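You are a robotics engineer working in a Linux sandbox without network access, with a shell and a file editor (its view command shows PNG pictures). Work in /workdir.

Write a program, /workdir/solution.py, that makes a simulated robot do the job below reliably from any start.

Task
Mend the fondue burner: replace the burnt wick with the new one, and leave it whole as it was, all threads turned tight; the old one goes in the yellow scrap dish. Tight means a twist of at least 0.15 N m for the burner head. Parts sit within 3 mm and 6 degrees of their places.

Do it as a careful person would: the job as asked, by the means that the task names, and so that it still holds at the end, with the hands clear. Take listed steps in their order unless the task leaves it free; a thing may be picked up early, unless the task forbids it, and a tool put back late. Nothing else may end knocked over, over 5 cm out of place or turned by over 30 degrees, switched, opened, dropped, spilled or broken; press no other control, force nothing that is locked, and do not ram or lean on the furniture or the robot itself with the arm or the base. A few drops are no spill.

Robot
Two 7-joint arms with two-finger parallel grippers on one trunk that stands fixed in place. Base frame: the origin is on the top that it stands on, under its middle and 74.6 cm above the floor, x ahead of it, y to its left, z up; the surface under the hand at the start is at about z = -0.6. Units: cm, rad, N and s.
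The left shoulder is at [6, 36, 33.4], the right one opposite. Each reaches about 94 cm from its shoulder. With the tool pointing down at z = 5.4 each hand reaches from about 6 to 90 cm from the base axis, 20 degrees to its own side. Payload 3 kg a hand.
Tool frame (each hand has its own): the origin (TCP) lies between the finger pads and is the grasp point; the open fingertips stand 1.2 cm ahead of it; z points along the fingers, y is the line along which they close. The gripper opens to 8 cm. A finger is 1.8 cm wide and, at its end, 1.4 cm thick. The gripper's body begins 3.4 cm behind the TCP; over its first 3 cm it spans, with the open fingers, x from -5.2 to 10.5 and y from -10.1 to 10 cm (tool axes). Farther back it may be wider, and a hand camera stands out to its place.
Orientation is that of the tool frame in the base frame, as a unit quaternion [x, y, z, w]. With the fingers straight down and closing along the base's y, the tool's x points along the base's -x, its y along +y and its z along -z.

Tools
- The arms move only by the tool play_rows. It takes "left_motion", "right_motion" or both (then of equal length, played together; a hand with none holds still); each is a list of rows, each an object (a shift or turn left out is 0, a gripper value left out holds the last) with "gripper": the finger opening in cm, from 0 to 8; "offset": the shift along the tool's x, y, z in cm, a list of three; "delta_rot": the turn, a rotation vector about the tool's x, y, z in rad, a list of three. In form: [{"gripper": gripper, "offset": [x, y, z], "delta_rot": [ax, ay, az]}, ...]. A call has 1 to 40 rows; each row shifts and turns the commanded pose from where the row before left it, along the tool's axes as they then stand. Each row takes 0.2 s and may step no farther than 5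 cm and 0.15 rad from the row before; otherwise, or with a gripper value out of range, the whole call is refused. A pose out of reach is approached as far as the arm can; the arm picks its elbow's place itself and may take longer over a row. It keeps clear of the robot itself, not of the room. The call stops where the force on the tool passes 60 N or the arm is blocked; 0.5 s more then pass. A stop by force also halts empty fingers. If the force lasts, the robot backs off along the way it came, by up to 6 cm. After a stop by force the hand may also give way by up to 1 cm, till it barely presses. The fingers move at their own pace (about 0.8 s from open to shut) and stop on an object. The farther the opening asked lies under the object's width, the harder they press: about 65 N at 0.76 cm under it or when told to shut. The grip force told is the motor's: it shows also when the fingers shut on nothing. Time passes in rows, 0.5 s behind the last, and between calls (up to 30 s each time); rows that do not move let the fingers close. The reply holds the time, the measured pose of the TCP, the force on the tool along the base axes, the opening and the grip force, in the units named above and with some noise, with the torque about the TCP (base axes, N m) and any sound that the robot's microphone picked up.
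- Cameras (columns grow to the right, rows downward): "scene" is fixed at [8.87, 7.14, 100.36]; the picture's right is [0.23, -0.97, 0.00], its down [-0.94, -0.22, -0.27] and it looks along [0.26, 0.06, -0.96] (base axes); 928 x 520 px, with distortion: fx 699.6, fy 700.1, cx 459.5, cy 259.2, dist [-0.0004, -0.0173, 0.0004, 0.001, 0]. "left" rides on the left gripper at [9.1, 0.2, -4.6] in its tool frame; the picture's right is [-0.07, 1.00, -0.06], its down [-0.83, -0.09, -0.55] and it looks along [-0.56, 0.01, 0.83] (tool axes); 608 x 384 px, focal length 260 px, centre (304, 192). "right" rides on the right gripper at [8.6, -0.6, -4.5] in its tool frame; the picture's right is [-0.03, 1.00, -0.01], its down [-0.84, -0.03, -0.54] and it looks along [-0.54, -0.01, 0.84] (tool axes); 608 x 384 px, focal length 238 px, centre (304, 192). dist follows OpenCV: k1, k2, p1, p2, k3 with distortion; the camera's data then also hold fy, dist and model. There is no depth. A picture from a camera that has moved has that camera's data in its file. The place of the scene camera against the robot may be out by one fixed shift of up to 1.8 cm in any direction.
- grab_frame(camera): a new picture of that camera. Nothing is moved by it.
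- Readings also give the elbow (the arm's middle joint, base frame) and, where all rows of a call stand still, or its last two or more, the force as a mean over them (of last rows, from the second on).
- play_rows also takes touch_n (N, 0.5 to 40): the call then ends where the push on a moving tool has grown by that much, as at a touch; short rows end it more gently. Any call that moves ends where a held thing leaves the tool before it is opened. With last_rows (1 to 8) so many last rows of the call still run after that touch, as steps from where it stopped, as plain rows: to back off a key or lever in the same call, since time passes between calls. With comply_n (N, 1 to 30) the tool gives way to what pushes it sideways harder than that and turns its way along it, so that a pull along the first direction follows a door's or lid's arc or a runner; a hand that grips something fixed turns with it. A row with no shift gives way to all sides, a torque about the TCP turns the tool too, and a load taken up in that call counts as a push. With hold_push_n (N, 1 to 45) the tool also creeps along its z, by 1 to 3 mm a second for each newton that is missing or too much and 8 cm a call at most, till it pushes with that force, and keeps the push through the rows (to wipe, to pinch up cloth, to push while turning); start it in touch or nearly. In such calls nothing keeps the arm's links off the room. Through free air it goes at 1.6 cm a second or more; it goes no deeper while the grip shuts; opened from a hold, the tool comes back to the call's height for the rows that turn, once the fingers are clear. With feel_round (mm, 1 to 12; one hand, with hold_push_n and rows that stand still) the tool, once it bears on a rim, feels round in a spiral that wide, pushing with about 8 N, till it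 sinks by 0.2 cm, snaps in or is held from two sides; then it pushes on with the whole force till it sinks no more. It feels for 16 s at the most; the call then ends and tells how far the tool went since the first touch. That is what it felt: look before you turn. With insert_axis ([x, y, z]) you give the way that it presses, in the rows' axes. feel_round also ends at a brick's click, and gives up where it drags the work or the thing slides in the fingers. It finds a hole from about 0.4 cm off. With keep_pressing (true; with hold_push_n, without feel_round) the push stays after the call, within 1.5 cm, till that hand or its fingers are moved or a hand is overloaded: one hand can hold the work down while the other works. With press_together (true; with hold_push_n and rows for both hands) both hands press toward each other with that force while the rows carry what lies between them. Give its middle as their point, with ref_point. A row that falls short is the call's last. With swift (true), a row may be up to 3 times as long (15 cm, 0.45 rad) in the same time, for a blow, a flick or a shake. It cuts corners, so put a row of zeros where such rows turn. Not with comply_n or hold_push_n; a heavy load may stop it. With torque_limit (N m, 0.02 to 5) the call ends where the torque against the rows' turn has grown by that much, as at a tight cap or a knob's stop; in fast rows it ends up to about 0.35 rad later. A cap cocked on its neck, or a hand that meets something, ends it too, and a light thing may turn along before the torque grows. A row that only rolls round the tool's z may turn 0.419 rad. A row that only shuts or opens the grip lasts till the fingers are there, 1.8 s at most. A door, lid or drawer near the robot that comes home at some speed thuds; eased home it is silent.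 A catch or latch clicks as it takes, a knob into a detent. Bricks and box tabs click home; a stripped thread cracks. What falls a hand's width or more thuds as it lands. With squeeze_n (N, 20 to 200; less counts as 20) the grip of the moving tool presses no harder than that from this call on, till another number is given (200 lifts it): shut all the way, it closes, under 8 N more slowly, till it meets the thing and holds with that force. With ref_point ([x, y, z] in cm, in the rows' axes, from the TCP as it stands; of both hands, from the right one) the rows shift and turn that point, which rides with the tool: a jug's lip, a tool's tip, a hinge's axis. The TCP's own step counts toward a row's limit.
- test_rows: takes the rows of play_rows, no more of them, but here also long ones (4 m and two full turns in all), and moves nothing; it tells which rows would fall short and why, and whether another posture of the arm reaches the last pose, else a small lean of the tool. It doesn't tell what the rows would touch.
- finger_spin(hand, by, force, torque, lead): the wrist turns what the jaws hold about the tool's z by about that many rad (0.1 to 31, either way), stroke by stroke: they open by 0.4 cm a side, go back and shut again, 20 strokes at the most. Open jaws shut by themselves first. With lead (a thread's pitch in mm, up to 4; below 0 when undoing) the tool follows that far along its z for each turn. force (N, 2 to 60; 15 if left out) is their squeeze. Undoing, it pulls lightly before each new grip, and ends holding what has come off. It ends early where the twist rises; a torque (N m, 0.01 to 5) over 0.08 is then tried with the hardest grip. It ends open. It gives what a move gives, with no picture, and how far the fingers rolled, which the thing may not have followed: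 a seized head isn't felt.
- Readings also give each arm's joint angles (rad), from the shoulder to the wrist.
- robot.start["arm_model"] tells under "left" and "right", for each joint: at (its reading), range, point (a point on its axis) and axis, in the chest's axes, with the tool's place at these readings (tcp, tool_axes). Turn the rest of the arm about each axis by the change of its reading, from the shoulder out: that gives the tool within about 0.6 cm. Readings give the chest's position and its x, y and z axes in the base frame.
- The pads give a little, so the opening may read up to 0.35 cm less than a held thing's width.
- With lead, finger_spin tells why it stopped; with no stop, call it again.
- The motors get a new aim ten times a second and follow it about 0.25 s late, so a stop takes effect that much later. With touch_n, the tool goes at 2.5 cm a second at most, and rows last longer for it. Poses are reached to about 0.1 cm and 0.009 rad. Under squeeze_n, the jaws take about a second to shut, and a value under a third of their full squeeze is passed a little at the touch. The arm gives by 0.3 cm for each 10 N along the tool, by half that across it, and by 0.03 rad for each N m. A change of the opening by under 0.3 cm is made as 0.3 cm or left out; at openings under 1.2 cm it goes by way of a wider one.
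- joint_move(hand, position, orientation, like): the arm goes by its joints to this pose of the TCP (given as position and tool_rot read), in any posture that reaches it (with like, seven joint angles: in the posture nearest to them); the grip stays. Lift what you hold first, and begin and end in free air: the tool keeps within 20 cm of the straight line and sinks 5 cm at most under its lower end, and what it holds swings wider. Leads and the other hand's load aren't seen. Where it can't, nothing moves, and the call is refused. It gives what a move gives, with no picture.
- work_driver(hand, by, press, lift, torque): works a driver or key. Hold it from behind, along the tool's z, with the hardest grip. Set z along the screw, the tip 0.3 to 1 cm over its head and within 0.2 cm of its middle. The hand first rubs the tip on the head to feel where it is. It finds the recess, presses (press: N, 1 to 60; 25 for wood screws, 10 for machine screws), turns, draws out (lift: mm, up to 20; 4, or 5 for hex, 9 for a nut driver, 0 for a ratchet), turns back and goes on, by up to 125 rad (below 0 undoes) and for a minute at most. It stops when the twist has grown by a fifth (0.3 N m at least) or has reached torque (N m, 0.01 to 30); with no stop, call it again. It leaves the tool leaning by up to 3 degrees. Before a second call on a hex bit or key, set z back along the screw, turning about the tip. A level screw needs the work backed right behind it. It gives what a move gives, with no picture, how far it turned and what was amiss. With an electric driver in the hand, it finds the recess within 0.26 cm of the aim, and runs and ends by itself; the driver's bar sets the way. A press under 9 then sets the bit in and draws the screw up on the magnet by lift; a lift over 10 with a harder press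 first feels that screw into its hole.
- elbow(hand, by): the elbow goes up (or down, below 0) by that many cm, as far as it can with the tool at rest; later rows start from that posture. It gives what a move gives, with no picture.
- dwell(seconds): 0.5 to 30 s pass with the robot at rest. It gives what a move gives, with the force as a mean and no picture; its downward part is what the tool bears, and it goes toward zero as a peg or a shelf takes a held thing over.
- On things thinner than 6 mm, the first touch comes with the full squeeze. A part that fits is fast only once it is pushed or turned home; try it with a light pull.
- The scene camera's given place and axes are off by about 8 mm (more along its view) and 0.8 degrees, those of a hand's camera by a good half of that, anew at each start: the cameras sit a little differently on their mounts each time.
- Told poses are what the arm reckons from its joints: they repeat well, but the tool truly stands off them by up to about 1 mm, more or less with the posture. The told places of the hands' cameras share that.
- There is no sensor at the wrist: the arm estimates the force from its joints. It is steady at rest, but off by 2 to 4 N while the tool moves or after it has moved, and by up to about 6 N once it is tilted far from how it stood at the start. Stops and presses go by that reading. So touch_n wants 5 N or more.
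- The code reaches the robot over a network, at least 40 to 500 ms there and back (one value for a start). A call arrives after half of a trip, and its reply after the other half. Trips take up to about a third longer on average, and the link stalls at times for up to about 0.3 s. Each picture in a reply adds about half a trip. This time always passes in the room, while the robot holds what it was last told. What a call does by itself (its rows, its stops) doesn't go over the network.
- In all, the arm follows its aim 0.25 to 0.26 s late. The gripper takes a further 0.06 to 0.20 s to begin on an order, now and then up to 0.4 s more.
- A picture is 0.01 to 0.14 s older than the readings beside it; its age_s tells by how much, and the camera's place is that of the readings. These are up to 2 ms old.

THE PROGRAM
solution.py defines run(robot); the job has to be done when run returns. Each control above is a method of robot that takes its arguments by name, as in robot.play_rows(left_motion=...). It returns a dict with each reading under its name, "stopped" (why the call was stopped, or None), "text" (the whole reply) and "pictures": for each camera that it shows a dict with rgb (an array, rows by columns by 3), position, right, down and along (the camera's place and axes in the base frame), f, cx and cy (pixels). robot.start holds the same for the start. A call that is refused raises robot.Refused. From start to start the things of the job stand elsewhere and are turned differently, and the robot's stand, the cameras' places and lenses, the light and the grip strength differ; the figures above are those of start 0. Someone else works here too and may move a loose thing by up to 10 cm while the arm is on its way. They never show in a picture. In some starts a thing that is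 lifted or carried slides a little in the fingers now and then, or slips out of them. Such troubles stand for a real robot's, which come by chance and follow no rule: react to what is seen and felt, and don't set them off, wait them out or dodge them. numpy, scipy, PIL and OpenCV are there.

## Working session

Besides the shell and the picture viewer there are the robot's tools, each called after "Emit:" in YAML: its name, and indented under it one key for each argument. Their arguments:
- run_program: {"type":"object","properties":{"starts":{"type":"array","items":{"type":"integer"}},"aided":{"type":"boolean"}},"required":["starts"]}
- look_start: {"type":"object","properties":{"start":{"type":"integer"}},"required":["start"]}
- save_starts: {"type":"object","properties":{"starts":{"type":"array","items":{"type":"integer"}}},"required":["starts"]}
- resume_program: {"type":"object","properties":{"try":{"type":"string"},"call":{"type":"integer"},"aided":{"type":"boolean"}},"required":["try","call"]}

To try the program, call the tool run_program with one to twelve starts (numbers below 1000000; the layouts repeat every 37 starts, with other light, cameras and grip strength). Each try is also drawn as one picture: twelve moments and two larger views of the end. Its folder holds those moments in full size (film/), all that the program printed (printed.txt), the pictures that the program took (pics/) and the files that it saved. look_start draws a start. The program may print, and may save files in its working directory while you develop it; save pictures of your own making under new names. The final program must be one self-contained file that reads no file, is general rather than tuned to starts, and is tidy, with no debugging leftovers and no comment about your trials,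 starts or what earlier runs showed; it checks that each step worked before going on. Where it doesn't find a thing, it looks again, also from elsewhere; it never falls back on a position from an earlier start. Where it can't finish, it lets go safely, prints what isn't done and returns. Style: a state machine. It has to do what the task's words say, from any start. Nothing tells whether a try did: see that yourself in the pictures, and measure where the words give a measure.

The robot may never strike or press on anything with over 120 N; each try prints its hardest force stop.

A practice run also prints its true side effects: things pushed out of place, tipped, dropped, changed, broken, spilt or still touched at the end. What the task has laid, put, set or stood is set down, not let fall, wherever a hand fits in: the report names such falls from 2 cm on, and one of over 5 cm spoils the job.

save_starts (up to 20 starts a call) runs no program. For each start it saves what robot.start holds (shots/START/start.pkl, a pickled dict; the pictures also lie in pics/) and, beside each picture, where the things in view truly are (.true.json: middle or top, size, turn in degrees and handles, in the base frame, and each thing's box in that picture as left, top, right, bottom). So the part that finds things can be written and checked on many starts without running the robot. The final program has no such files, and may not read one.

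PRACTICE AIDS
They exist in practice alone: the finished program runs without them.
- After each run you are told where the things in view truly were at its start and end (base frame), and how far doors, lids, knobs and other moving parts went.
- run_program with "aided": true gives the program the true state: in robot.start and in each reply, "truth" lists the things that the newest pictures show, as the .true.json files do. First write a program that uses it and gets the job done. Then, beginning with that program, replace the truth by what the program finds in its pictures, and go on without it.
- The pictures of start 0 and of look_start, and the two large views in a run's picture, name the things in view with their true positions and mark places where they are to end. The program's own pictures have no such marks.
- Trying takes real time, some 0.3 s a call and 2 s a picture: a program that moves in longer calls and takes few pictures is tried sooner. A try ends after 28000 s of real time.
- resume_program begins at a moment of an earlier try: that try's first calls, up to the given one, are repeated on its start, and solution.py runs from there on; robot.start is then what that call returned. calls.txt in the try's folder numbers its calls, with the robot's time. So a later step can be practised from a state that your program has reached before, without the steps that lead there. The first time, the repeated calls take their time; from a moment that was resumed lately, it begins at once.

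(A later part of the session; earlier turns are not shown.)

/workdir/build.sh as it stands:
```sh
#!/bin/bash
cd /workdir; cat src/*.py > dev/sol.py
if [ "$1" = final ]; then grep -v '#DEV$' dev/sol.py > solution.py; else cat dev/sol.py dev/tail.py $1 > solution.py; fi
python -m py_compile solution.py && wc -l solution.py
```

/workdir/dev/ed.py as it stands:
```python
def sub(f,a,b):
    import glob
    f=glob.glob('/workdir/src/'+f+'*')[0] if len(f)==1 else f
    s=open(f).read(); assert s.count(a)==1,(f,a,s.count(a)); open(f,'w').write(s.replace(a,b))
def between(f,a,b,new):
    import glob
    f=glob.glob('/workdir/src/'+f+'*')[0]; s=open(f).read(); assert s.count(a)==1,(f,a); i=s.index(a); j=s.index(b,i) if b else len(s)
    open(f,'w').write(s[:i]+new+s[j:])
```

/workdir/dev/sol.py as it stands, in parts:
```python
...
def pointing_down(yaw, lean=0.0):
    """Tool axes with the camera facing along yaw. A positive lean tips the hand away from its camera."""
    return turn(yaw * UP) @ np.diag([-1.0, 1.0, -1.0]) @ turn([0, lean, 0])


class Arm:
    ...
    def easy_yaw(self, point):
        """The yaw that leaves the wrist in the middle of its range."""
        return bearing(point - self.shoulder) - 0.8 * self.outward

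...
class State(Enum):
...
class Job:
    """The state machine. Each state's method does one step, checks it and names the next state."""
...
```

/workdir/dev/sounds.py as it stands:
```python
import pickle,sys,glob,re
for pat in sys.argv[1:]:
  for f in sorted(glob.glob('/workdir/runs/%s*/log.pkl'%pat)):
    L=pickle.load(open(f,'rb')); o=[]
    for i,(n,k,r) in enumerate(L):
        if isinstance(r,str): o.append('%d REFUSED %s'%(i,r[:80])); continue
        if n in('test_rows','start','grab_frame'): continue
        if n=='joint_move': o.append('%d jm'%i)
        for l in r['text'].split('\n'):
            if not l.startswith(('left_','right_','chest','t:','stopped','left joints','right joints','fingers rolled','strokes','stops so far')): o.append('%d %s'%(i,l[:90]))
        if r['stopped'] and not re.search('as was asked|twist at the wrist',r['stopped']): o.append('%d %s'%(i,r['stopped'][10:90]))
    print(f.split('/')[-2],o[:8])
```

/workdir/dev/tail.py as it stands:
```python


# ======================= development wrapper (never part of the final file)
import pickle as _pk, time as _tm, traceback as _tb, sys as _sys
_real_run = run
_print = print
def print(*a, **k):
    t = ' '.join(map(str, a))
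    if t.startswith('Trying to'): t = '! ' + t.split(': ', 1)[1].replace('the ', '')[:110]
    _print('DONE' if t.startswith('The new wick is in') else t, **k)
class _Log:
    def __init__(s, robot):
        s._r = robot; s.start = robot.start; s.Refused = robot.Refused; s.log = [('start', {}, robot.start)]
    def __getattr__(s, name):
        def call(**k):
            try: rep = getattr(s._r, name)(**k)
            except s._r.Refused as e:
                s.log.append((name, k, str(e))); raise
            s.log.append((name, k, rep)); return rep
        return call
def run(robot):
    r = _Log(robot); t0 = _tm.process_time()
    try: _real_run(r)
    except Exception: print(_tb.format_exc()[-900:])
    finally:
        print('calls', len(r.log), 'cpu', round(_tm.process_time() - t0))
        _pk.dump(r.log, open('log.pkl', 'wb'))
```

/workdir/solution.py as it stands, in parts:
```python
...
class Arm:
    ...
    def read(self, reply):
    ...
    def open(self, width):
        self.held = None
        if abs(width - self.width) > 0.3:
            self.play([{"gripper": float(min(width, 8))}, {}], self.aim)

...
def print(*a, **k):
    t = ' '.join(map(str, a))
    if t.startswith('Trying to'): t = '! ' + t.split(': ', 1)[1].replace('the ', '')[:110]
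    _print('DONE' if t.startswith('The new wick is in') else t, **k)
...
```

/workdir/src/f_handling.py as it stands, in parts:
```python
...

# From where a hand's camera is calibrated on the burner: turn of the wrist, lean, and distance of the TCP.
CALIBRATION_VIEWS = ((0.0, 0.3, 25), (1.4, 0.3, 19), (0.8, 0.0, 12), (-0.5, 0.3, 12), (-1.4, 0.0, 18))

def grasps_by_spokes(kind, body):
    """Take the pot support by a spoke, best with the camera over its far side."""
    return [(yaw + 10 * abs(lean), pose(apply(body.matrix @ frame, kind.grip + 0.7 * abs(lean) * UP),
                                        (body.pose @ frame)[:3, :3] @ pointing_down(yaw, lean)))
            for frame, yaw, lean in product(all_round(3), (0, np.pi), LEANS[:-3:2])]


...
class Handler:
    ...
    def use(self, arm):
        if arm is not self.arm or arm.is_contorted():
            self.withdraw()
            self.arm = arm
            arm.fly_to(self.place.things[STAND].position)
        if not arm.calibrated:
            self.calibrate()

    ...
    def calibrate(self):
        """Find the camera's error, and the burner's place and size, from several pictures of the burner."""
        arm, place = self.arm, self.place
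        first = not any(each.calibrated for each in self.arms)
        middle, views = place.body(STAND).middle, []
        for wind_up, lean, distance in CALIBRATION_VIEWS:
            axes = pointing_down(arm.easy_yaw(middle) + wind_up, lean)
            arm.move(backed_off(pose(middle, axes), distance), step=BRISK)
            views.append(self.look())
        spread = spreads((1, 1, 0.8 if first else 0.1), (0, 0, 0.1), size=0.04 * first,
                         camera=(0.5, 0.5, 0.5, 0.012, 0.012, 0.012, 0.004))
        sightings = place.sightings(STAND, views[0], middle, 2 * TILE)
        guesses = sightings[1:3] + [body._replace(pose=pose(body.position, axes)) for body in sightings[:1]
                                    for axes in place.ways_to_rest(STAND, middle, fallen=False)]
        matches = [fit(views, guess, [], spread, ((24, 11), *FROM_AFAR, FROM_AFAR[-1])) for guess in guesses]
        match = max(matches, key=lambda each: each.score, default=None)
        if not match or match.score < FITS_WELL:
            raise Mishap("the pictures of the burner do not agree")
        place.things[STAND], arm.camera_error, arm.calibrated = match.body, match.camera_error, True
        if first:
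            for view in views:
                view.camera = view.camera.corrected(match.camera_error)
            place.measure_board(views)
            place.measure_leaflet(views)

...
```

```bash
cd /workdir && python - <<'E'
import sys; sys.path.insert(0,'dev')
from ed import *
between('f','# From where a hand\'s camera is calibrated','\n\n\ndef grasps_by_spokes',
'''# From where a hand's camera is calibrated on the burner: outward turn of the wrist, lean, and distance of the TCP.
CALIBRATION_VIEWS = ((0.0, 0.3, 25), (1.4, 0.3, 19), (0.5, 0.3, 12), (-0.8, 0.0, 12), (-1.4, 0.0, 18))''')
sub('f','pointing_down(arm.easy_yaw(middle) + wind_up, lean)','pointing_down(arm.easy_yaw(middle) + arm.outward * wind_up, lean)')
E
cat > dev/survey.py <<'E'

# the survey alone, with both cameras calibrated
_survey = Job.survey
def _only_survey(self):
    _survey(self)
    for arm in self.hands.arms:
        if not arm.calibrated: self.hands.use(arm)
    return State.CLEAR_HANDS
Job.survey = _only_survey
E
./build.sh dev/survey.py
```

```text
1869 solution.py
```

Emit:
run_program:
  starts: [19,20,26,16,9,18]
  aided: true

```text
start 19: the program ran to its end; ended at 140 s after 45 calls; force stops 0; side effects: none; picture: runs/050_start19/film.png
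truly, at the start (base frame, cm): new wick middle [56.1, -22.6, 1.8], turned 36.0 degrees; snuffer middle [37.9, -20.7, 7.2], turned 149.0 degrees; pot support middle [37.4, -21.7, 9.5], turned 149.0 degrees; burner head middle [37.9, -20.7, 4.8], turned 149.0 degrees; yellow scrap dish top [58.8, -34.7, 0.8], turned 144.0 degrees; fondue burner leaflet middle [33.8, -50.2, 12.5], turned 149.0 degrees; burner stand middle [37.9, -20.7, 5.2], turned 149.0 degrees; green work board middle [37.9, -20.7, -0.2], turned 149.0 degrees; scrap dish middle [58.8, -34.7, 1.5], turned -36.0 degrees
truly, at the end (base frame, cm): new wick middle [56.1, -22.6, 1.8], turned 36.0 degrees; snuffer middle [37.9, -20.7, 7.2], turned 149.0 degrees; pot support middle [37.4, -21.7, 9.5], turned 149.0 degrees; burner head middle [37.9, -20.7, 4.8], turned 149.0 degrees; yellow scrap dish top [58.8, -34.7, 0.8], turned 144.0 degrees; fondue burner leaflet middle [33.8, -50.2, 12.5], turned 149.0 degrees
DONE
calls 46 cpu 40

start 20: the program ran to its end; ended at 120 s after 42 calls; force stops 0; side effects: none; picture: runs/050_start20/film.png
truly, at the start (base frame, cm): new wick middle [61.2, -11.6, 1.2], turned -97.0 degrees; snuffer middle [39.1, -17.3, 7.8], turned 150.0 degrees; pot support middle [38.5, -18.3, 10.1], turned 150.0 degrees; burner head middle [39.1, -17.3, 5.4], turned 150.0 degrees; yellow scrap dish top [58.4, -32.1, 1.4], turned 158.0 degrees; fondue burner leaflet middle [35.6, -47.8, 13.1], turned 150.0 degrees; burner stand middle [39.1, -17.3, 5.8], turned 150.0 degrees; green work board middle [39.1, -17.3, 0.4], turned 150.0 degrees; scrap dish middle [58.4, -32.1, 2.0], turned -22.0 degrees
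truly, at the end (base frame, cm): new wick middle [61.2, -11.6, 1.2], turned -97.0 degrees; snuffer middle [39.1, -17.3, 7.8], turned 150.0 degrees; pot support middle [38.5, -18.3, 10.1], turned 150.0 degrees; burner head middle [39.1, -17.3, 5.4], turned 150.0 degrees; yellow scrap dish top [58.4, -32.1, 1.4], turned 158.0 degrees; fondue burner leaflet middle [35.6, -47.8, 13.1], turned 150.0 degrees
DONE
calls 43 cpu 38

start 26: the program ran to its end; ended at 119 s after 48 calls; force stops 0; side effects: none; picture: runs/050_start26/film.png
truly, at the start (base frame, cm): new wick middle [63.2, -23.4, 1.6], turned 96.0 degrees; snuffer middle [36.5, -20.7, 6.8], turned 146.0 degrees; pot support middle [35.9, -21.7, 9.1], turned 146.0 degrees; burner head middle [36.5, -20.7, 4.5], turned 146.0 degrees; yellow scrap dish top [54.7, -32.7, 0.6], turned 31.0 degrees; fondue burner leaflet middle [42.2, -57.4, 12.3], turned 145.0 degrees; burner stand middle [36.5, -20.7, 4.9], turned 146.0 degrees; green work board middle [36.5, -20.7, -0.4], turned 146.0 degrees; scrap dish middle [54.7, -32.7, 1.2], turned -149.0 degrees
truly, at the end (base frame, cm): new wick middle [63.2, -23.4, 1.6], turned 96.0 degrees; snuffer middle [36.5, -20.7, 6.8], turned 146.0 degrees; pot support middle [35.9, -21.7, 9.1], turned 146.0 degrees; burner head middle [36.5, -20.7, 4.5], turned 146.0 degrees; yellow scrap dish top [54.7, -32.7, 0.6], turned 31.0 degrees; fondue burner leaflet middle [42.2, -57.4, 12.3], turned 145.0 degrees
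DONE
calls 49 cpu 39

start 16: the program ran to its end; ended at 106 s after 41 calls; force stops 0; side effects: none; picture: runs/050_start16/film.png
truly, at the start (base frame, cm): new wick middle [55.7, -19.8, 1.9], turned 86.0 degrees; snuffer middle [37.8, -20.7, 7.2], turned 148.0 degrees; pot support middle [37.2, -21.6, 9.5], turned 148.0 degrees; burner head middle [37.8, -20.7, 4.8], turned 148.0 degrees; yellow scrap dish top [54.9, -35.0, 0.8], turned 142.0 degrees; fondue burner leaflet middle [35.8, -51.5, 12.5], turned 147.0 degrees; scrap dish middle [54.9, -35.0, 1.5], turned -38.0 degrees; burner stand middle [37.8, -20.7, 5.2], turned 148.0 degrees; green work board middle [37.8, -20.7, -0.1], turned 148.0 degrees
truly, at the end (base frame, cm): new wick middle [55.7, -19.8, 1.9], turned 86.0 degrees; snuffer middle [37.8, -20.7, 7.2], turned 148.0 degrees; pot support middle [37.2, -21.6, 9.5], turned 148.0 degrees; burner head middle [37.8, -20.7, 4.8], turned 148.0 degrees; yellow scrap dish top [54.9, -35.0, 0.8], turned 142.0 degrees; fondue burner leaflet middle [35.8, -51.5, 12.5], turned 147.0 degrees
DONE
calls 42 cpu 38

start 9: the program ran to its end; ended at 126 s after 51 calls; force stops 0; side effects: none; picture: runs/050_start9/film.png
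truly, at the start (base frame, cm): new wick middle [19.8, 18.4, 2.4], turned -174.0 degrees; snuffer middle [28.2, 0.6, 7.9], turned -91.0 degrees; pot support middle [29.3, 0.6, 10.3], turned -91.0 degrees; burner head middle [28.2, 0.6, 5.4], turned -91.0 degrees; yellow scrap dish top [29.7, 24.3, 1.3], turned -85.0 degrees; fondue burner leaflet middle [55.6, 12.3, 13.1], turned -92.0 degrees; scrap dish middle [29.7, 24.3, 2.0], turned 95.0 degrees; burner stand middle [28.2, 0.6, 5.8], turned -91.0 degrees; green work board middle [28.2, 0.6, 0.4], turned -91.0 degrees
truly, at the end (base frame, cm): new wick middle [19.8, 18.4, 2.4], turned -174.0 degrees; snuffer middle [28.2, 0.6, 7.9], turned -91.0 degrees; pot support middle [29.3, 0.6, 10.3], turned -91.0 degrees; burner head middle [28.2, 0.6, 5.4], turned -91.0 degrees; yellow scrap dish top [29.7, 24.3, 1.3], turned -85.0 degrees
DONE
calls 52 cpu 37

start 18: the program ran to its end; ended at 117 s after 45 calls; force stops 0; side effects: none; picture: runs/050_start18/film.png
truly, at the start (base frame, cm): new wick middle [31.8, 21.3, 1.8], turned -146.0 degrees; snuffer middle [27.7, 3.4, 7.0], turned -122.0 degrees; pot support middle [28.7, 2.8, 9.2], turned -122.0 degrees; burner head middle [27.7, 3.4, 4.6], turned -122.0 degrees; yellow scrap dish top [42.7, 21.5, 0.8], turned 48.0 degrees; fondue burner leaflet middle [57.1, 0.1, 12.5], turned -120.0 degrees; scrap dish middle [42.7, 21.5, 1.4], turned -132.0 degrees; burner stand middle [27.7, 3.4, 5.0], turned -122.0 degrees
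truly, at the end (base frame, cm): new wick middle [31.8, 21.3, 1.8], turned -146.0 degrees; snuffer middle [27.7, 3.4, 7.0], turned -122.0 degrees; pot support middle [28.7, 2.8, 9.2], turned -122.0 degrees; burner head middle [27.7, 3.4, 4.6], turned -122.0 degrees; yellow scrap dish top [42.7, 21.5, 0.8], turned 48.0 degrees
DONE
calls 46 cpu 32
```

```bash
cd /workdir && python dev/sounds.py 050; (for s in 19 20 26; do python dev/replay.py 050_start$s -m 1,60 | grep calib | cut -c1-170; done > /tmp/a.txt & for s in 16 9 18; do python dev/replay.py 050_start$s -m 1,60 | grep calib | cut -c1-170; done > /tmp/b.txt; wait); cat /tmp/a.txt /tmp/b.txt; python dev/replay.py 049_start131 -c 140,260 | grep -E 'shut|lift<|set_back|>>>' | cut -c1-120
```

```text
050_start16 []
050_start18 []
050_start19 []
050_start20 []
050_start26 []
050_start9 []
   18 calib right [-0.2   0.05  0.22  0.16 -0.4   0.06 -0.27] scale 1.005 err [ 0.06 -0.05  0.04] tilt 0/0 yaw -0.2 z 0.41 half [13.55 34.15]
   43 calib left [ 0.37 -0.04  0.54 -0.01  0.04 -0.69 -0.24] scale 1.005 err [ 0.03 -0.03  0.04] tilt 0/0 yaw -0.4 z 0.41 half [13.55 34.15]
   18 calib right [ 0.79  0.45 -0.45 -0.2  -0.44  0.65 -0.3 ] scale 1.010 err [-0.08  0.    0.1 ] tilt 0/0 yaw -0.7 z 1.04 half [13.75 33.4 ]
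   36 calib left [-0.02 -0.57 -0.22 -0.04 -0.25  0.71 -0.36] scale 1.010 err [-0.04 -0.03  0.05] tilt 0/0 yaw -0.5 z 1.04 half [13.75 33.4 ]
   18 calib right [-0.18  0.3   0.13 -1.12 -1.29 -1.48 -0.31] scale 0.989 err [ 0.09 -0.03  0.13] tilt 0/0 yaw 0.4 z 0.27 half [13.45 34.05]
   18 calib right [ 0.19 -0.16 -1.45 -0.08  0.39  0.66 -0.11] scale 1.003 err [ 0.07 -0.07  0.02] tilt 0/0 yaw -0.5 z 0.39 half [14.35 31.85]
   36 calib left [-0.17 -0.1   0.18 -1.23 -0.09 -0.33 -0.29] scale 1.003 err [ 0.08 -0.05  0.04] tilt 0/0 yaw 0.2 z 0.39 half [14.35 31.85]
   18 calib right [ 0.15  0.67 -0.4  -1.63 -0.15  0.28 -0.12] scale 1.030 err [0.01 0.01 0.15] tilt 0/0 yaw 0.2 z 0.99 half [14.15 32.2 ]
   49 calib left [-0.05  0.27  0.61 -0.56  0.06 -0.01 -0.26] scale 1.030 err [0.02 0.01 0.15] tilt 0/0 yaw 0.3 z 0.99 half [14.15 32.2 ]
   18 calib left [-0.15  0.54  1.18 -0.35  0.01 -0.37 -0.25] scale 0.983 err [ 0.05 -0.01  0.04] tilt 0/0 yaw 0.1 z 0.31 half [14.55 33.  ]
   36 calib right [-0.09  0.46  0.09  0.13  0.39 -0.84 -0.27] scale 0.983 err [ 0.02 -0.01  0.04] tilt 0/0 yaw 0.1 z 0.31 half [14.55 33.  ]
145 t279 l shut<close_on<shift_grip<unscrew<pick_ [38.99, -17.25, 7.84] F [0.6, 1.8, 0.2] Tz 0.08 w 2.55 j3,7 0.326 -1.7
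160 t311 l shut<close_on<shift_grip<unscrew<pick_ [39.0, -17.25, 7.91] F [2.1, -0.1, 0.2] Tz -0.15 w 2.52 j3,7 0.312 -1.
175 t344 l shut<close_on<shift_grip<unscrew<pick_ [38.96, -17.29, 8.0] F [2.0, 0.8, 0.3] Tz -0.1 w 2.55 j3,7 0.332 -1.80
187 t371 l shut<close_on<shift_grip<unscrew<pick_ [38.91, -17.29, 8.12] F [0.6, -0.5, 0.2] Tz -0.08 w 2.52 j3,7 0.347 -1
200 t399 l shut<close_on<shift_grip<unscrew<pick_ [38.99, -17.3, 8.19] F [-0.4, 0.1, -1.2] Tz 0.04 w 2.52 j3,7 0.354 -1.
212 t425 l shut<close_on<shift_grip<unscrew<pick_ [39.05, -17.24, 8.12] F [0.2, -2.4, 0.8] Tz -0.03 w 2.55 j3,7 0.37 -1.
220 t441 l lift<pick_up<remove_head [39.03, -17.21, 8.16] F [2.7, -2.4, -4.8] Tz 0.07 w 2.55 j3,7 0.229 -1.065  
221 t442 l lift<pick_up<remove_head [39.09, -17.28, 9.21] F [1.8, 0.6, -14.7] Tz -0.12 w 2.55 j3,7 0.234 -1.061  
222 t444 l lift<pick_up<remove_head [39.12, -17.41, 9.68] F [1.2, 0.6, -16.7] Tz -0.12 w 2.55 j3,7 0.237 -1.063  
223 t445 l feel_to<set_back<lift<pick_up [39.11, -17.34, 9.45] F [2.0, 0.4, -15.8] Tz -0.07 w 2.55 j3,7 0.236 -1.063  
224 t448 l feel_to<set_back<lift<pick_up [39.02, -17.37, 8.33] F [-0.2, -0.7, -15.2] Tz -0.06 w 2.55 j3,7 0.234 -1.065  
225 t450 l bear<set_back<lift<pick_up<remove_head [39.13, -17.33, 8.17] F [-0.3, -1.0, -10.5] Tz -0.13 w 2.55 j3,7 0.232
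226 t452 l bear<set_back<lift<pick_up<remove_head [39.13, -17.33, 8.16] F [-0.6, -0.1, -4.0] Tz -0.14 w 2.55 j3,7 0.232 
   >>> 226 Trying to unscrew the burner head: the burner head does not come free.
241 t476 l shut<close_on<grasp<pick_up<remove_hea [39.15, -17.17, 8.16] F [0.9, 0.4, -0.8] Tz -0.04 w 2.52 j3,7 0.143 -0
247 t486 l shut<close_on<shift_grip<unscrew<pick_ [39.11, -17.18, 8.14] F [2.5, 0.3, 0.3] Tz -0.06 w 2.52 j3,7 0.459 -1.
260 t514 l shut<close_on<shift_grip<unscrew<pick_ [39.16, -17.19, 8.14] F [0.5, 1.6, 0.5] Tz -0.03 w 2.55 j3,7 0.49 -1.6
```

```bash
cd /workdir && ./build.sh final && python - <<'E'
import ast,re,collections
s=open('solution.py').read(); t=ast.parse(s)
words=collections.Counter(re.findall(r'[A-Za-z_]\w*',s))
names=set()
for n in ast.walk(t):
    if isinstance(n,(ast.FunctionDef,ast.ClassDef)): names.add(n.name)
    if isinstance(n,ast.Name) and isinstance(n.ctx,ast.Store): names.add(n.id)
    if isinstance(n,ast.alias): names.add(n.asname or n.name)
print('used once:',sorted(n for n in names if words[n]<2))
for f in ast.walk(t):
    if isinstance(f,ast.FunctionDef):
        st={n.id for n in ast.walk(f) if isinstance(n,ast.Name) and isinstance(n.ctx,ast.Store)}|{a.arg for a in f.args.args}; ld={n.id for n in ast.walk(f) if isinstance(n,ast.Name) and isinstance(n.ctx,ast.Load)}
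        if st-ld-{'_','self'}: print(f.name,st-ld-{'_','self'})
E
grep -nE 'print\(|open\(.*["'"'"']|truth|DEV|pickle|imwrite' solution.py; grep -nE '#' solution.py | cut -c1-150; awk 'length>120' solution.py; grep -nB3 '^# ------' solution.py | cut -c1-60 | head -40
```

```text
1830 solution.py
used once: ['clear_hands', 'fit_head', 'fit_snuffer', 'fit_support', 'fit_wick', 'inspect', 'loosen_head', 'remove_head', 'remove_snuffer', 'remove_support', 'scrap_wick', 'square_burner', 'survey', 'tighten_head']
edges {'eye'}
1677:                print(f"Trying to {state.value}: {trouble}.")
1680:        print("The new wick is in, the burner is whole with its head tight, and the burnt wick is in the dish.")
1686:            print(f"While getting clear: {trouble}.")
1702:        print("Not done: " + "; ".join(step.value for step in steps[steps.index(state):-1]) + ".")
30:# ---------------------------------------------------------------- poses
110:# ---------------------------------------------------------------- shapes
113:Shows = IntEnum("Shows", "NO_EDGES OUTLINE CREASES", start=0)  # which edges of a solid can be told in a picture
269:# ---------------------------------------------------------------- the things of the job
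270:# These are proportions; the true size is measured at each start.
285:# grip: where the TCP holds it; width and opening: of the jaws, shut on it and round it; seat: its height in the
286:# burner; period: the turn after which it looks the same (0 if round); two_way: either end may be up.
342:# ---------------------------------------------------------------- sight
346:# The stages of a fit: how far edges are looked for, and how closely they have to agree (both in pixels).
414:        agree[[Colour.GREEN, Colour.STEEL, Colour.COPPER]] = False  # these masks take in too much else
550:# ---------------------------------------------------------------- the workplace
561:# The merit of a match adds up how well its edges and its colours fit.
613:        self.board = None  # the pose of the middle of its top; x points at the leaflet
616:        self.mirages = []  # things and places where a closer look did not find them
863:# ---------------------------------------------------------------- the arms
867:ARM_GIVE = 0.02  # cm for each newton along the tool, where the arm is stiffest
869:# Steps per row of 0.2 s.
871:SINKING, AMONG_THINGS = 1.0, 15.0  # under this height the hand comes down so slowly that a stop by force is soft
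889:        self.held_pose = None  # in the tool frame
1054:# ---------------------------------------------------------------- handling
1058:HOLD_DOWN, HOLD_LIGHTLY = 32, 22  # pushes that keep the loose stand from turning with a tight and a loose head
1059:STUCK_FROM = 8  # a pull well over the weight of any one part
1064:# The axis of a held thing, in the tool frame, that is easiest to stand upright: the camera's side leans least far.
1067:# From where a hand's camera is calibrated on the burner: outward turn of the wrist, lean, and distance of the TCP.
1110:        self.last_choice = None  # an arm and a tool pose
1111:        self.shunned = []  # the choices after which the present step went wrong
1117:    # ---- choosing an arm
1128:            # It stands in line with the leaflet, which its shoulder would brush if it swung far round.
1180:    # ---- planning
1298:    # ---- looking
1391:    # ---- picking up and putting down
1405:            place.spot(STAND, from_above, least=0 if on_plate else LIKELY)  # it may have been moved into the way
1511:        for _ in range(3):  # a weight that goes off the hand feels like a touch
1598:        for _ in range(3):  # the force is read so roughly that a touch may be none
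1630:# ---------------------------------------------------------------- the job
1653:# Twists in N m. Both lie well over the 0.15 asked for, since the reading is rough.
27-    """The hand can't get to a place."""
28-
29-
30:# -------------------------------------------------------
--
107-    return np.array([(x, y, 0.0) for x in xs for y in ys
108-
109-
110:# ------------------------------------------------------
--
266-    return depth, owner, colour
267-
268-
269:# ------------------------------------------------------
--
339-        (Colour.STEEL, (-1, inner + 0.2, -3.4), (1, inne
340-
341-
342:# ------------------------------------------------------
--
547-    return Match(changed(change), change[7:], min(found.
548-
549-
550:# ------------------------------------------------------
--
860-        return self.accept(name, matches, least)
861-
862-
863:# ------------------------------------------------------
--
1051-        return View(picture, self.camera_error, [Body(f
1052-
1053-
1054:# -----------------------------------------------------
--
1627-        self.place.things[STAND] = stand.moved(motions[
1628-
1629-
1630:# -----------------------------------------------------
```

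```bash
cd /workdir && python dev/replay.py 050_start26 -m 30,60 2>&1 | tail -3 | cut -c1-170; rm -rf dev/src_v6; cp -r src dev/src_v6; ./build.sh final; md5sum solution.py; tail -5 solution.py
```

```text
   32 match new wick 1 merit 1.39 edge 0.93 like [0.92] err [ 0.05 -0.04 -0.01] tilt 0/0
   32 match new wick 1 merit 0.00 edge 0.00 like [0.] err [-26.61   2.67   2.  ] tilt 0/0
diverged at 33: test_rows for play_rows
1830 solution.py
fcc3f65e0d409e85137085edb9e49777  solution.py
        return State.DONE


def run(robot):
    Job(robot).run()
```

Emit:
run_program:
  starts: [136,137,138,139,140,141,142,143,144,145,146,147]

```text
start 136: the program ran to its end; ended at 849 s after 460 calls; force stops 0; side effects: none; picture: runs/051_start136/film.png
truly, at the start (base frame, cm): new wick middle [24.4, 24.2, 1.8], turned -151.0 degrees; snuffer middle [34.9, 7.7, 7.4], turned -83.0 degrees; pot support middle [36.0, 7.9, 9.8], turned -83.0 degrees; burner head middle [34.9, 7.7, 4.8], turned -83.0 degrees; yellow scrap dish top [35.3, 29.7, 0.7], turned -86.0 degrees; fondue burner leaflet middle [61.6, 23.3, 12.4], turned -83.0 degrees; scrap dish middle [35.3, 29.7, 1.4], turned 94.0 degrees; burner stand middle [34.9, 7.7, 5.3], turned -83.0 degrees; green work board middle [34.9, 7.7, -0.3], turned -83.0 degrees
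truly, at the end (base frame, cm): snuffer middle [35.0, 7.8, 7.4], turned -13.0 degrees; pot support middle [36.2, 7.8, 9.8], turned -83.0 degrees; burner head middle [35.0, 7.7, 4.8], turned 147.0 degrees; burnt wick middle [35.6, 29.5, 2.2], turned -70.0 degrees; yellow scrap dish top [35.3, 29.7, 0.7], turned -86.0 degrees
The new wick is in, the burner is whole with its head tight, and the burnt wick is in the dish.

start 137: the program ran to its end; ended at 907 s after 483 calls; force stops 0; side effects: none; picture: runs/051_start137/film.png
truly, at the start (base frame, cm): new wick middle [63.2, -23.4, 1.6], turned 96.0 degrees; snuffer middle [36.5, -20.7, 6.8], turned 146.0 degrees; pot support middle [35.9, -21.7, 9.1], turned 146.0 degrees; burner head middle [36.5, -20.7, 4.5], turned 146.0 degrees; yellow scrap dish top [54.7, -32.7, 0.6], turned 31.0 degrees; fondue burner leaflet middle [42.2, -57.4, 12.3], turned 145.0 degrees; scrap dish middle [54.7, -32.7, 1.2], turned -149.0 degrees; burner stand middle [36.5, -20.7, 4.9], turned 146.0 degrees; green work board middle [36.5, -20.7, -0.4], turned 146.0 degrees
truly, at the end (base frame, cm): snuffer middle [36.5, -20.9, 6.8], turned -175.0 degrees; pot support middle [35.9, -21.7, 9.1], turned 145.0 degrees; burner head middle [36.5, -20.8, 4.5], turned 22.0 degrees; burnt wick middle [54.7, -32.8, 2.0], turned 110.0 degrees; yellow scrap dish top [54.7, -32.7, 0.6], turned 31.0 degrees; fondue burner leaflet middle [42.2, -57.4, 12.3], turned 145.0 degrees
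The new wick is in, the burner is whole with its head tight, and the burnt wick is in the dish.

start 138: the program ran to its end; ended at 982 s after 476 calls; force stops 0; side effects: none; picture: runs/051_start138/film.png
truly, at the start (base frame, cm): new wick middle [27.6, 23.2, 1.9], turned 130.0 degrees; snuffer middle [32.8, -0.9, 7.2], turned -104.0 degrees; pot support middle [33.9, -1.2, 9.5], turned -104.0 degrees; burner head middle [32.8, -0.9, 4.8], turned -104.0 degrees; yellow scrap dish top [42.3, 19.8, 0.8], turned -99.0 degrees; fondue burner leaflet middle [60.9, 1.7, 12.5], turned -103.0 degrees; scrap dish middle [42.3, 19.8, 1.5], turned 81.0 degrees; burner stand middle [32.8, -0.9, 5.2], turned -104.0 degrees; green work board middle [32.8, -0.9, -0.1], turned -104.0 degrees
truly, at the end (base frame, cm): snuffer middle [32.8, -0.9, 7.2], turned -74.0 degrees; pot support middle [34.0, -1.3, 9.5], turned -104.0 degrees; burner head middle [32.8, -1.0, 4.8], turned 21.0 degrees; burnt wick middle [42.1, 19.9, 2.3], turned -30.0 degrees; yellow scrap dish top [42.3, 19.7, 0.8], turned -99.0 degrees
Trying to put the new wick in: the new wick is no longer where it was.
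The new wick is in, the burner is whole with its head tight, and the burnt wick is in the dish.

start 139: the program ran to its end; ended at 873 s after 460 calls; force stops 0; side effects: none; picture: runs/051_start139/film.png
truly, at the start (base frame, cm): new wick middle [22.6, 26.9, 2.0], turned -15.0 degrees; snuffer middle [34.8, 7.7, 7.5], turned -82.0 degrees; pot support middle [35.9, 7.8, 9.8], turned -82.0 degrees; burner head middle [34.8, 7.7, 5.0], turned -82.0 degrees; yellow scrap dish top [34.3, 30.7, 0.9], turned -77.0 degrees; fondue burner leaflet middle [61.0, 22.7, 12.6], turned -85.0 degrees; burner stand middle [34.8, 7.7, 5.4], turned -82.0 degrees; green work board middle [34.8, 7.7, 0.0], turned -82.0 degrees; scrap dish middle [34.3, 30.7, 1.6], turned 103.0 degrees
truly, at the end (base frame, cm): snuffer middle [34.9, 7.8, 7.5], turned -82.0 degrees; pot support middle [36.0, 7.9, 9.8], turned -82.0 degrees; burner head middle [34.9, 7.7, 5.0], turned -115.0 degrees; burnt wick middle [34.4, 30.8, 2.4], turned -70.0 degrees; yellow scrap dish top [34.3, 30.7, 0.9], turned -77.0 degrees
The new wick is in, the burner is whole with its head tight, and the burnt wick is in the dish.

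start 140: the program ran to its end; ended at 1007 s after 510 calls; force stops 0; side effects: none; picture: runs/051_start140/film.png
truly, at the start (base frame, cm): new wick middle [26.2, 19.7, 2.1], turned -54.0 degrees; snuffer middle [31.7, 2.1, 7.6], turned -104.0 degrees; pot support middle [32.8, 1.8, 10.0], turned -104.0 degrees; burner head middle [31.7, 2.1, 5.1], turned -104.0 degrees; yellow scrap dish top [38.7, 25.9, 1.0], turned -99.0 degrees; fondue burner leaflet middle [61.0, 7.1, 12.7], turned -101.0 degrees; burner stand middle [31.7, 2.1, 5.5], turned -104.0 degrees; green work board middle [31.7, 2.1, 0.0], turned -104.0 degrees; scrap dish middle [38.7, 25.9, 1.6], turned 81.0 degrees
truly, at the end (base frame, cm): snuffer middle [31.7, 2.1, 7.6], turned -14.0 degrees; pot support middle [32.8, 1.9, 10.0], turned -104.0 degrees; burner head middle [31.7, 2.1, 5.1], turned 66.0 degrees; burnt wick middle [38.9, 25.6, 2.5], turned -93.0 degrees; yellow scrap dish top [38.7, 25.9, 1.0], turned -99.0 degrees
Trying to put the new wick in: the new wick is no longer where it was.
Trying to put the pot support back: the pot support slipped out of the fingers.
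The new wick is in, the burner is whole with its head tight, and the burnt wick is in the dish.

start 141: the program ran to its end; ended at 2779 s after 1267 calls; force stops 0; side effects: airer is still touched; picture: runs/051_start141/film.png
truly, at the start (base frame, cm): new wick middle [18.0, 21.9, 0.8], turned 67.0 degrees; snuffer middle [35.5, 5.6, 7.5], turned -84.0 degrees; pot support middle [36.7, 5.7, 9.9], turned -84.0 degrees; burner head middle [35.5, 5.6, 5.0], turned -84.0 degrees; yellow scrap dish top [35.2, 28.5, 0.9], turned -84.0 degrees; fondue burner leaflet middle [62.7, 20.4, 12.6], turned -84.0 degrees; burner stand middle [35.5, 5.6, 5.4], turned -84.0 degrees; green work board middle [35.5, 5.6, -0.1], turned -84.0 degrees; scrap dish middle [35.2, 28.5, 1.5], turned 96.0 degrees
truly, at the end (base frame, cm): new wick middle [18.0, 21.9, 0.8], turned 67.0 degrees; snuffer middle [26.6, -5.6, 1.9], turned -69.0 degrees; pot support middle [35.9, -16.7, 1.1], turned -90.0 degrees; burner head middle [34.8, 5.6, 5.0], turned -129.0 degrees; burnt wick middle [34.8, 5.7, 3.9], turned -136.0 degrees; yellow scrap dish top [35.2, 28.5, 0.9], turned -84.0 degrees
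Trying to unscrew the burner head: the burner head has not come up its thread.
Trying to unscrew the burner head: the burner head has not come up its thread.
Trying to unscrew the burner head: the burner head has not come up its thread.
Trying to unscrew the burner head: the burner head has not come up its thread.
Trying to unscrew the burner head: the burner head has not come up its thread.
Trying to unscrew the burner head: the burner head has not come up its thread.
Trying to unscrew the burner head: the burner head has not come up its thread.
Trying to unscrew the burner head: the burner head has not come up its thread.
Trying to unscrew the burner head: the burner head has not come up its thread.
Trying to unscrew the burner head: the burner head has not come up its thread.
Not done: unscrew the burner head; put the burnt wick in the scrap dish; put the new wick in; screw the burner head on; tighten the burner head; put the snuffer back; put the pot support back; turn the burner back to how it stood; look the work over; take the hands away.

start 142: the program ran to its end; ended at 931 s after 519 calls; force stops 0; side effects: none; picture: runs/051_start142/film.png
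truly, at the start (base frame, cm): new wick middle [22.2, 19.5, 0.4], turned -15.0 degrees; snuffer middle [32.7, -1.4, 6.8], turned -104.0 degrees; pot support middle [33.8, -1.6, 9.0], turned -104.0 degrees; burner head middle [32.7, -1.4, 4.4], turned -104.0 degrees; yellow scrap dish top [40.7, 20.4, 0.5], turned -105.0 degrees; fondue burner leaflet middle [61.4, 2.8, 12.3], turned -103.0 degrees; scrap dish middle [40.7, 20.4, 1.2], turned 75.0 degrees; burner stand middle [32.7, -1.4, 4.8], turned -104.0 degrees; green work board middle [32.7, -1.4, -0.4], turned -104.0 degrees
truly, at the end (base frame, cm): snuffer middle [32.6, -1.0, 6.8], turned -76.0 degrees; pot support middle [33.6, -1.4, 9.0], turned -106.0 degrees; burner head middle [32.6, -1.1, 4.4], turned 156.0 degrees; burnt wick middle [40.5, 20.8, 1.9], turned -29.0 degrees; yellow scrap dish top [40.7, 20.4, 0.5], turned -105.0 degrees
Trying to put the new wick in: the new wick is no longer where it was.
Trying to put the new wick in: the new wick does not sit right.
The new wick is in, the burner is whole with its head tight, and the burnt wick is in the dish.

start 143: the program ran to its end; ended at 957 s after 474 calls; force stops 0; side effects: none; picture: runs/051_start143/film.png
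truly, at the start (base frame, cm): new wick middle [23.8, 22.7, 1.7], turned -39.0 degrees; snuffer middle [31.9, 2.4, 7.1], turned -101.0 degrees; pot support middle [33.0, 2.2, 9.4], turned -101.0 degrees; burner head middle [31.9, 2.4, 4.6], turned -101.0 degrees; yellow scrap dish top [39.7, 23.4, 0.6], turned -133.0 degrees; scrap dish middle [39.7, 23.4, 1.3], turned 47.0 degrees; fondue burner leaflet middle [61.6, 11.6, 12.4], turned -105.0 degrees
truly, at the end (base frame, cm): snuffer middle [31.9, 2.4, 7.1], turned -151.0 degrees; pot support middle [33.0, 2.2, 9.4], turned -101.0 degrees; burner head middle [31.9, 2.4, 4.6], turned 114.0 degrees; burnt wick middle [39.8, 23.3, 2.1], turned -50.0 degrees; yellow scrap dish top [39.7, 23.4, 0.6], turned -133.0 degrees
The new wick is in, the burner is whole with its head tight, and the burnt wick is in the dish.

start 144: the program ran to its end; ended at 830 s after 471 calls; force stops 0; side effects: none; picture: runs/051_start144/film.png
truly, at the start (base frame, cm): new wick middle [13.3, 23.1, 0.5], turned -138.0 degrees; snuffer middle [24.6, 4.6, 6.9], turned -103.0 degrees; pot support middle [25.6, 4.3, 9.2], turned -103.0 degrees; burner head middle [24.6, 4.6, 4.5], turned -103.0 degrees; yellow scrap dish top [31.2, 27.6, 0.7], turned -99.0 degrees; fondue burner leaflet middle [53.1, 7.1, 12.4], turned -98.0 degrees; scrap dish middle [31.2, 27.6, 1.3], turned 81.0 degrees
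truly, at the end (base frame, cm): snuffer middle [24.7, 4.6, 6.9], turned -105.0 degrees; pot support middle [25.7, 4.3, 9.2], turned -106.0 degrees; burner head middle [24.7, 4.6, 4.5], turned 12.0 degrees; burnt wick middle [31.4, 27.3, 2.1], turned -91.0 degrees; yellow scrap dish top [31.2, 27.6, 0.7], turned -99.0 degrees
The new wick is in, the burner is whole with its head tight, and the burnt wick is in the dish.

start 145: the program ran to its end; ended at 894 s after 525 calls; force stops 0; side effects: none; picture: runs/051_start145/film.png
truly, at the start (base frame, cm): new wick middle [24.1, 19.4, 2.3], turned -136.0 degrees; snuffer middle [33.9, -1.3, 7.5], turned -96.0 degrees; pot support middle [35.0, -1.4, 9.7], turned -96.0 degrees; burner head middle [33.9, -1.3, 5.1], turned -96.0 degrees; yellow scrap dish top [39.5, 19.8, 1.2], turned 81.0 degrees; fondue burner leaflet middle [61.7, 5.2, 13.0], turned -101.0 degrees; scrap dish middle [39.5, 19.8, 1.9], turned -99.0 degrees; burner stand middle [33.9, -1.3, 5.5], turned -96.0 degrees; green work board middle [33.9, -1.3, 0.3], turned -96.0 degrees
truly, at the end (base frame, cm): snuffer middle [34.0, -1.4, 7.5], turned -8.0 degrees; pot support middle [35.1, -1.4, 9.7], turned -96.0 degrees; burner head middle [33.9, -1.3, 5.1], turned 51.0 degrees; burnt wick middle [39.4, 19.8, 2.6], turned -28.0 degrees; yellow scrap dish top [39.5, 19.8, 1.2], turned 81.0 degrees
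Trying to unscrew the burner head: the burner head slipped out of the fingers.
Trying to screw the burner head on: the burner head slipped out of the fingers.
The new wick is in, the burner is whole with its head tight, and the burnt wick is in the dish.

start 146: the program ran to its end; ended at 854 s after 466 calls; force stops 0; side effects: none; picture: runs/051_start146/film.png
truly, at the start (base frame, cm): new wick middle [28.5, 22.0, 2.1], turned -27.0 degrees; snuffer middle [33.4, 0.2, 7.6], turned -104.0 degrees; pot support middle [34.5, -0.1, 10.0], turned -104.0 degrees; burner head middle [33.4, 0.2, 5.1], turned -104.0 degrees; yellow scrap dish top [40.8, 24.1, 1.0], turned -97.0 degrees; fondue burner leaflet middle [64.2, 8.4, 12.8], turned -105.0 degrees; scrap dish middle [40.8, 24.1, 1.7], turned 83.0 degrees; burner stand middle [33.4, 0.2, 5.6], turned -104.0 degrees; green work board middle [33.4, 0.2, 0.1], turned -104.0 degrees
truly, at the end (base frame, cm): snuffer middle [33.3, 0.4, 7.6], turned -147.0 degrees; pot support middle [34.4, 0.0, 10.0], turned -107.0 degrees; burner head middle [33.3, 0.3, 5.1], turned 63.0 degrees; burnt wick middle [40.8, 24.1, 2.5], turned -30.0 degrees; yellow scrap dish top [40.8, 24.1, 1.0], turned -97.0 degrees
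The new wick is in, the burner is whole with its head tight, and the burnt wick is in the dish.

start 147: the program ran to its end; ended at 932 s after 494 calls; force stops 0; side effects: none; picture: runs/051_start147/film.png
truly, at the start (base frame, cm): new wick middle [20.2, 23.6, 1.7], turned 118.0 degrees; snuffer middle [34.2, 6.1, 7.0], turned -85.0 degrees; pot support middle [35.3, 6.2, 9.3], turned -85.0 degrees; burner head middle [34.2, 6.1, 4.6], turned -85.0 degrees; yellow scrap dish top [33.0, 29.8, 0.7], turned -70.0 degrees; fondue burner leaflet middle [60.2, 26.4, 12.4], turned -85.0 degrees; scrap dish middle [33.0, 29.8, 1.4], turned 110.0 degrees; burner stand middle [34.2, 6.1, 5.0], turned -85.0 degrees; green work board middle [34.2, 6.1, -0.3], turned -85.0 degrees
truly, at the end (base frame, cm): snuffer middle [34.4, 6.6, 7.0], turned -50.0 degrees; pot support middle [35.6, 6.6, 9.3], turned -90.0 degrees; burner head middle [34.4, 6.6, 4.6], turned 60.0 degrees; burnt wick middle [33.3, 29.6, 2.1], turned -50.0 degrees; yellow scrap dish top [33.0, 29.8, 0.7], turned -70.0 degrees
The new wick is in, the burner is whole with its head tight, and the burnt wick is in the dish.
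```

```bash
cd /workdir && ls && md5sum solution.py && ls tries 2>/dev/null | tail -20; cat build.sh
```

```text
__pycache__
build.sh
dev
pics
runs
shots
show_true.py
solution.py
src
start0
fcc3f65e0d409e85137085edb9e49777  solution.py
#!/bin/bash
cd /workdir; cat src/*.py > dev/sol.py
if [ "$1" = final ]; then grep -v '#DEV$' dev/sol.py > solution.py; else cat dev/sol.py dev/tail.py $1 > solution.py; fi
python -m py_compile solution.py && wc -l solution.py
```

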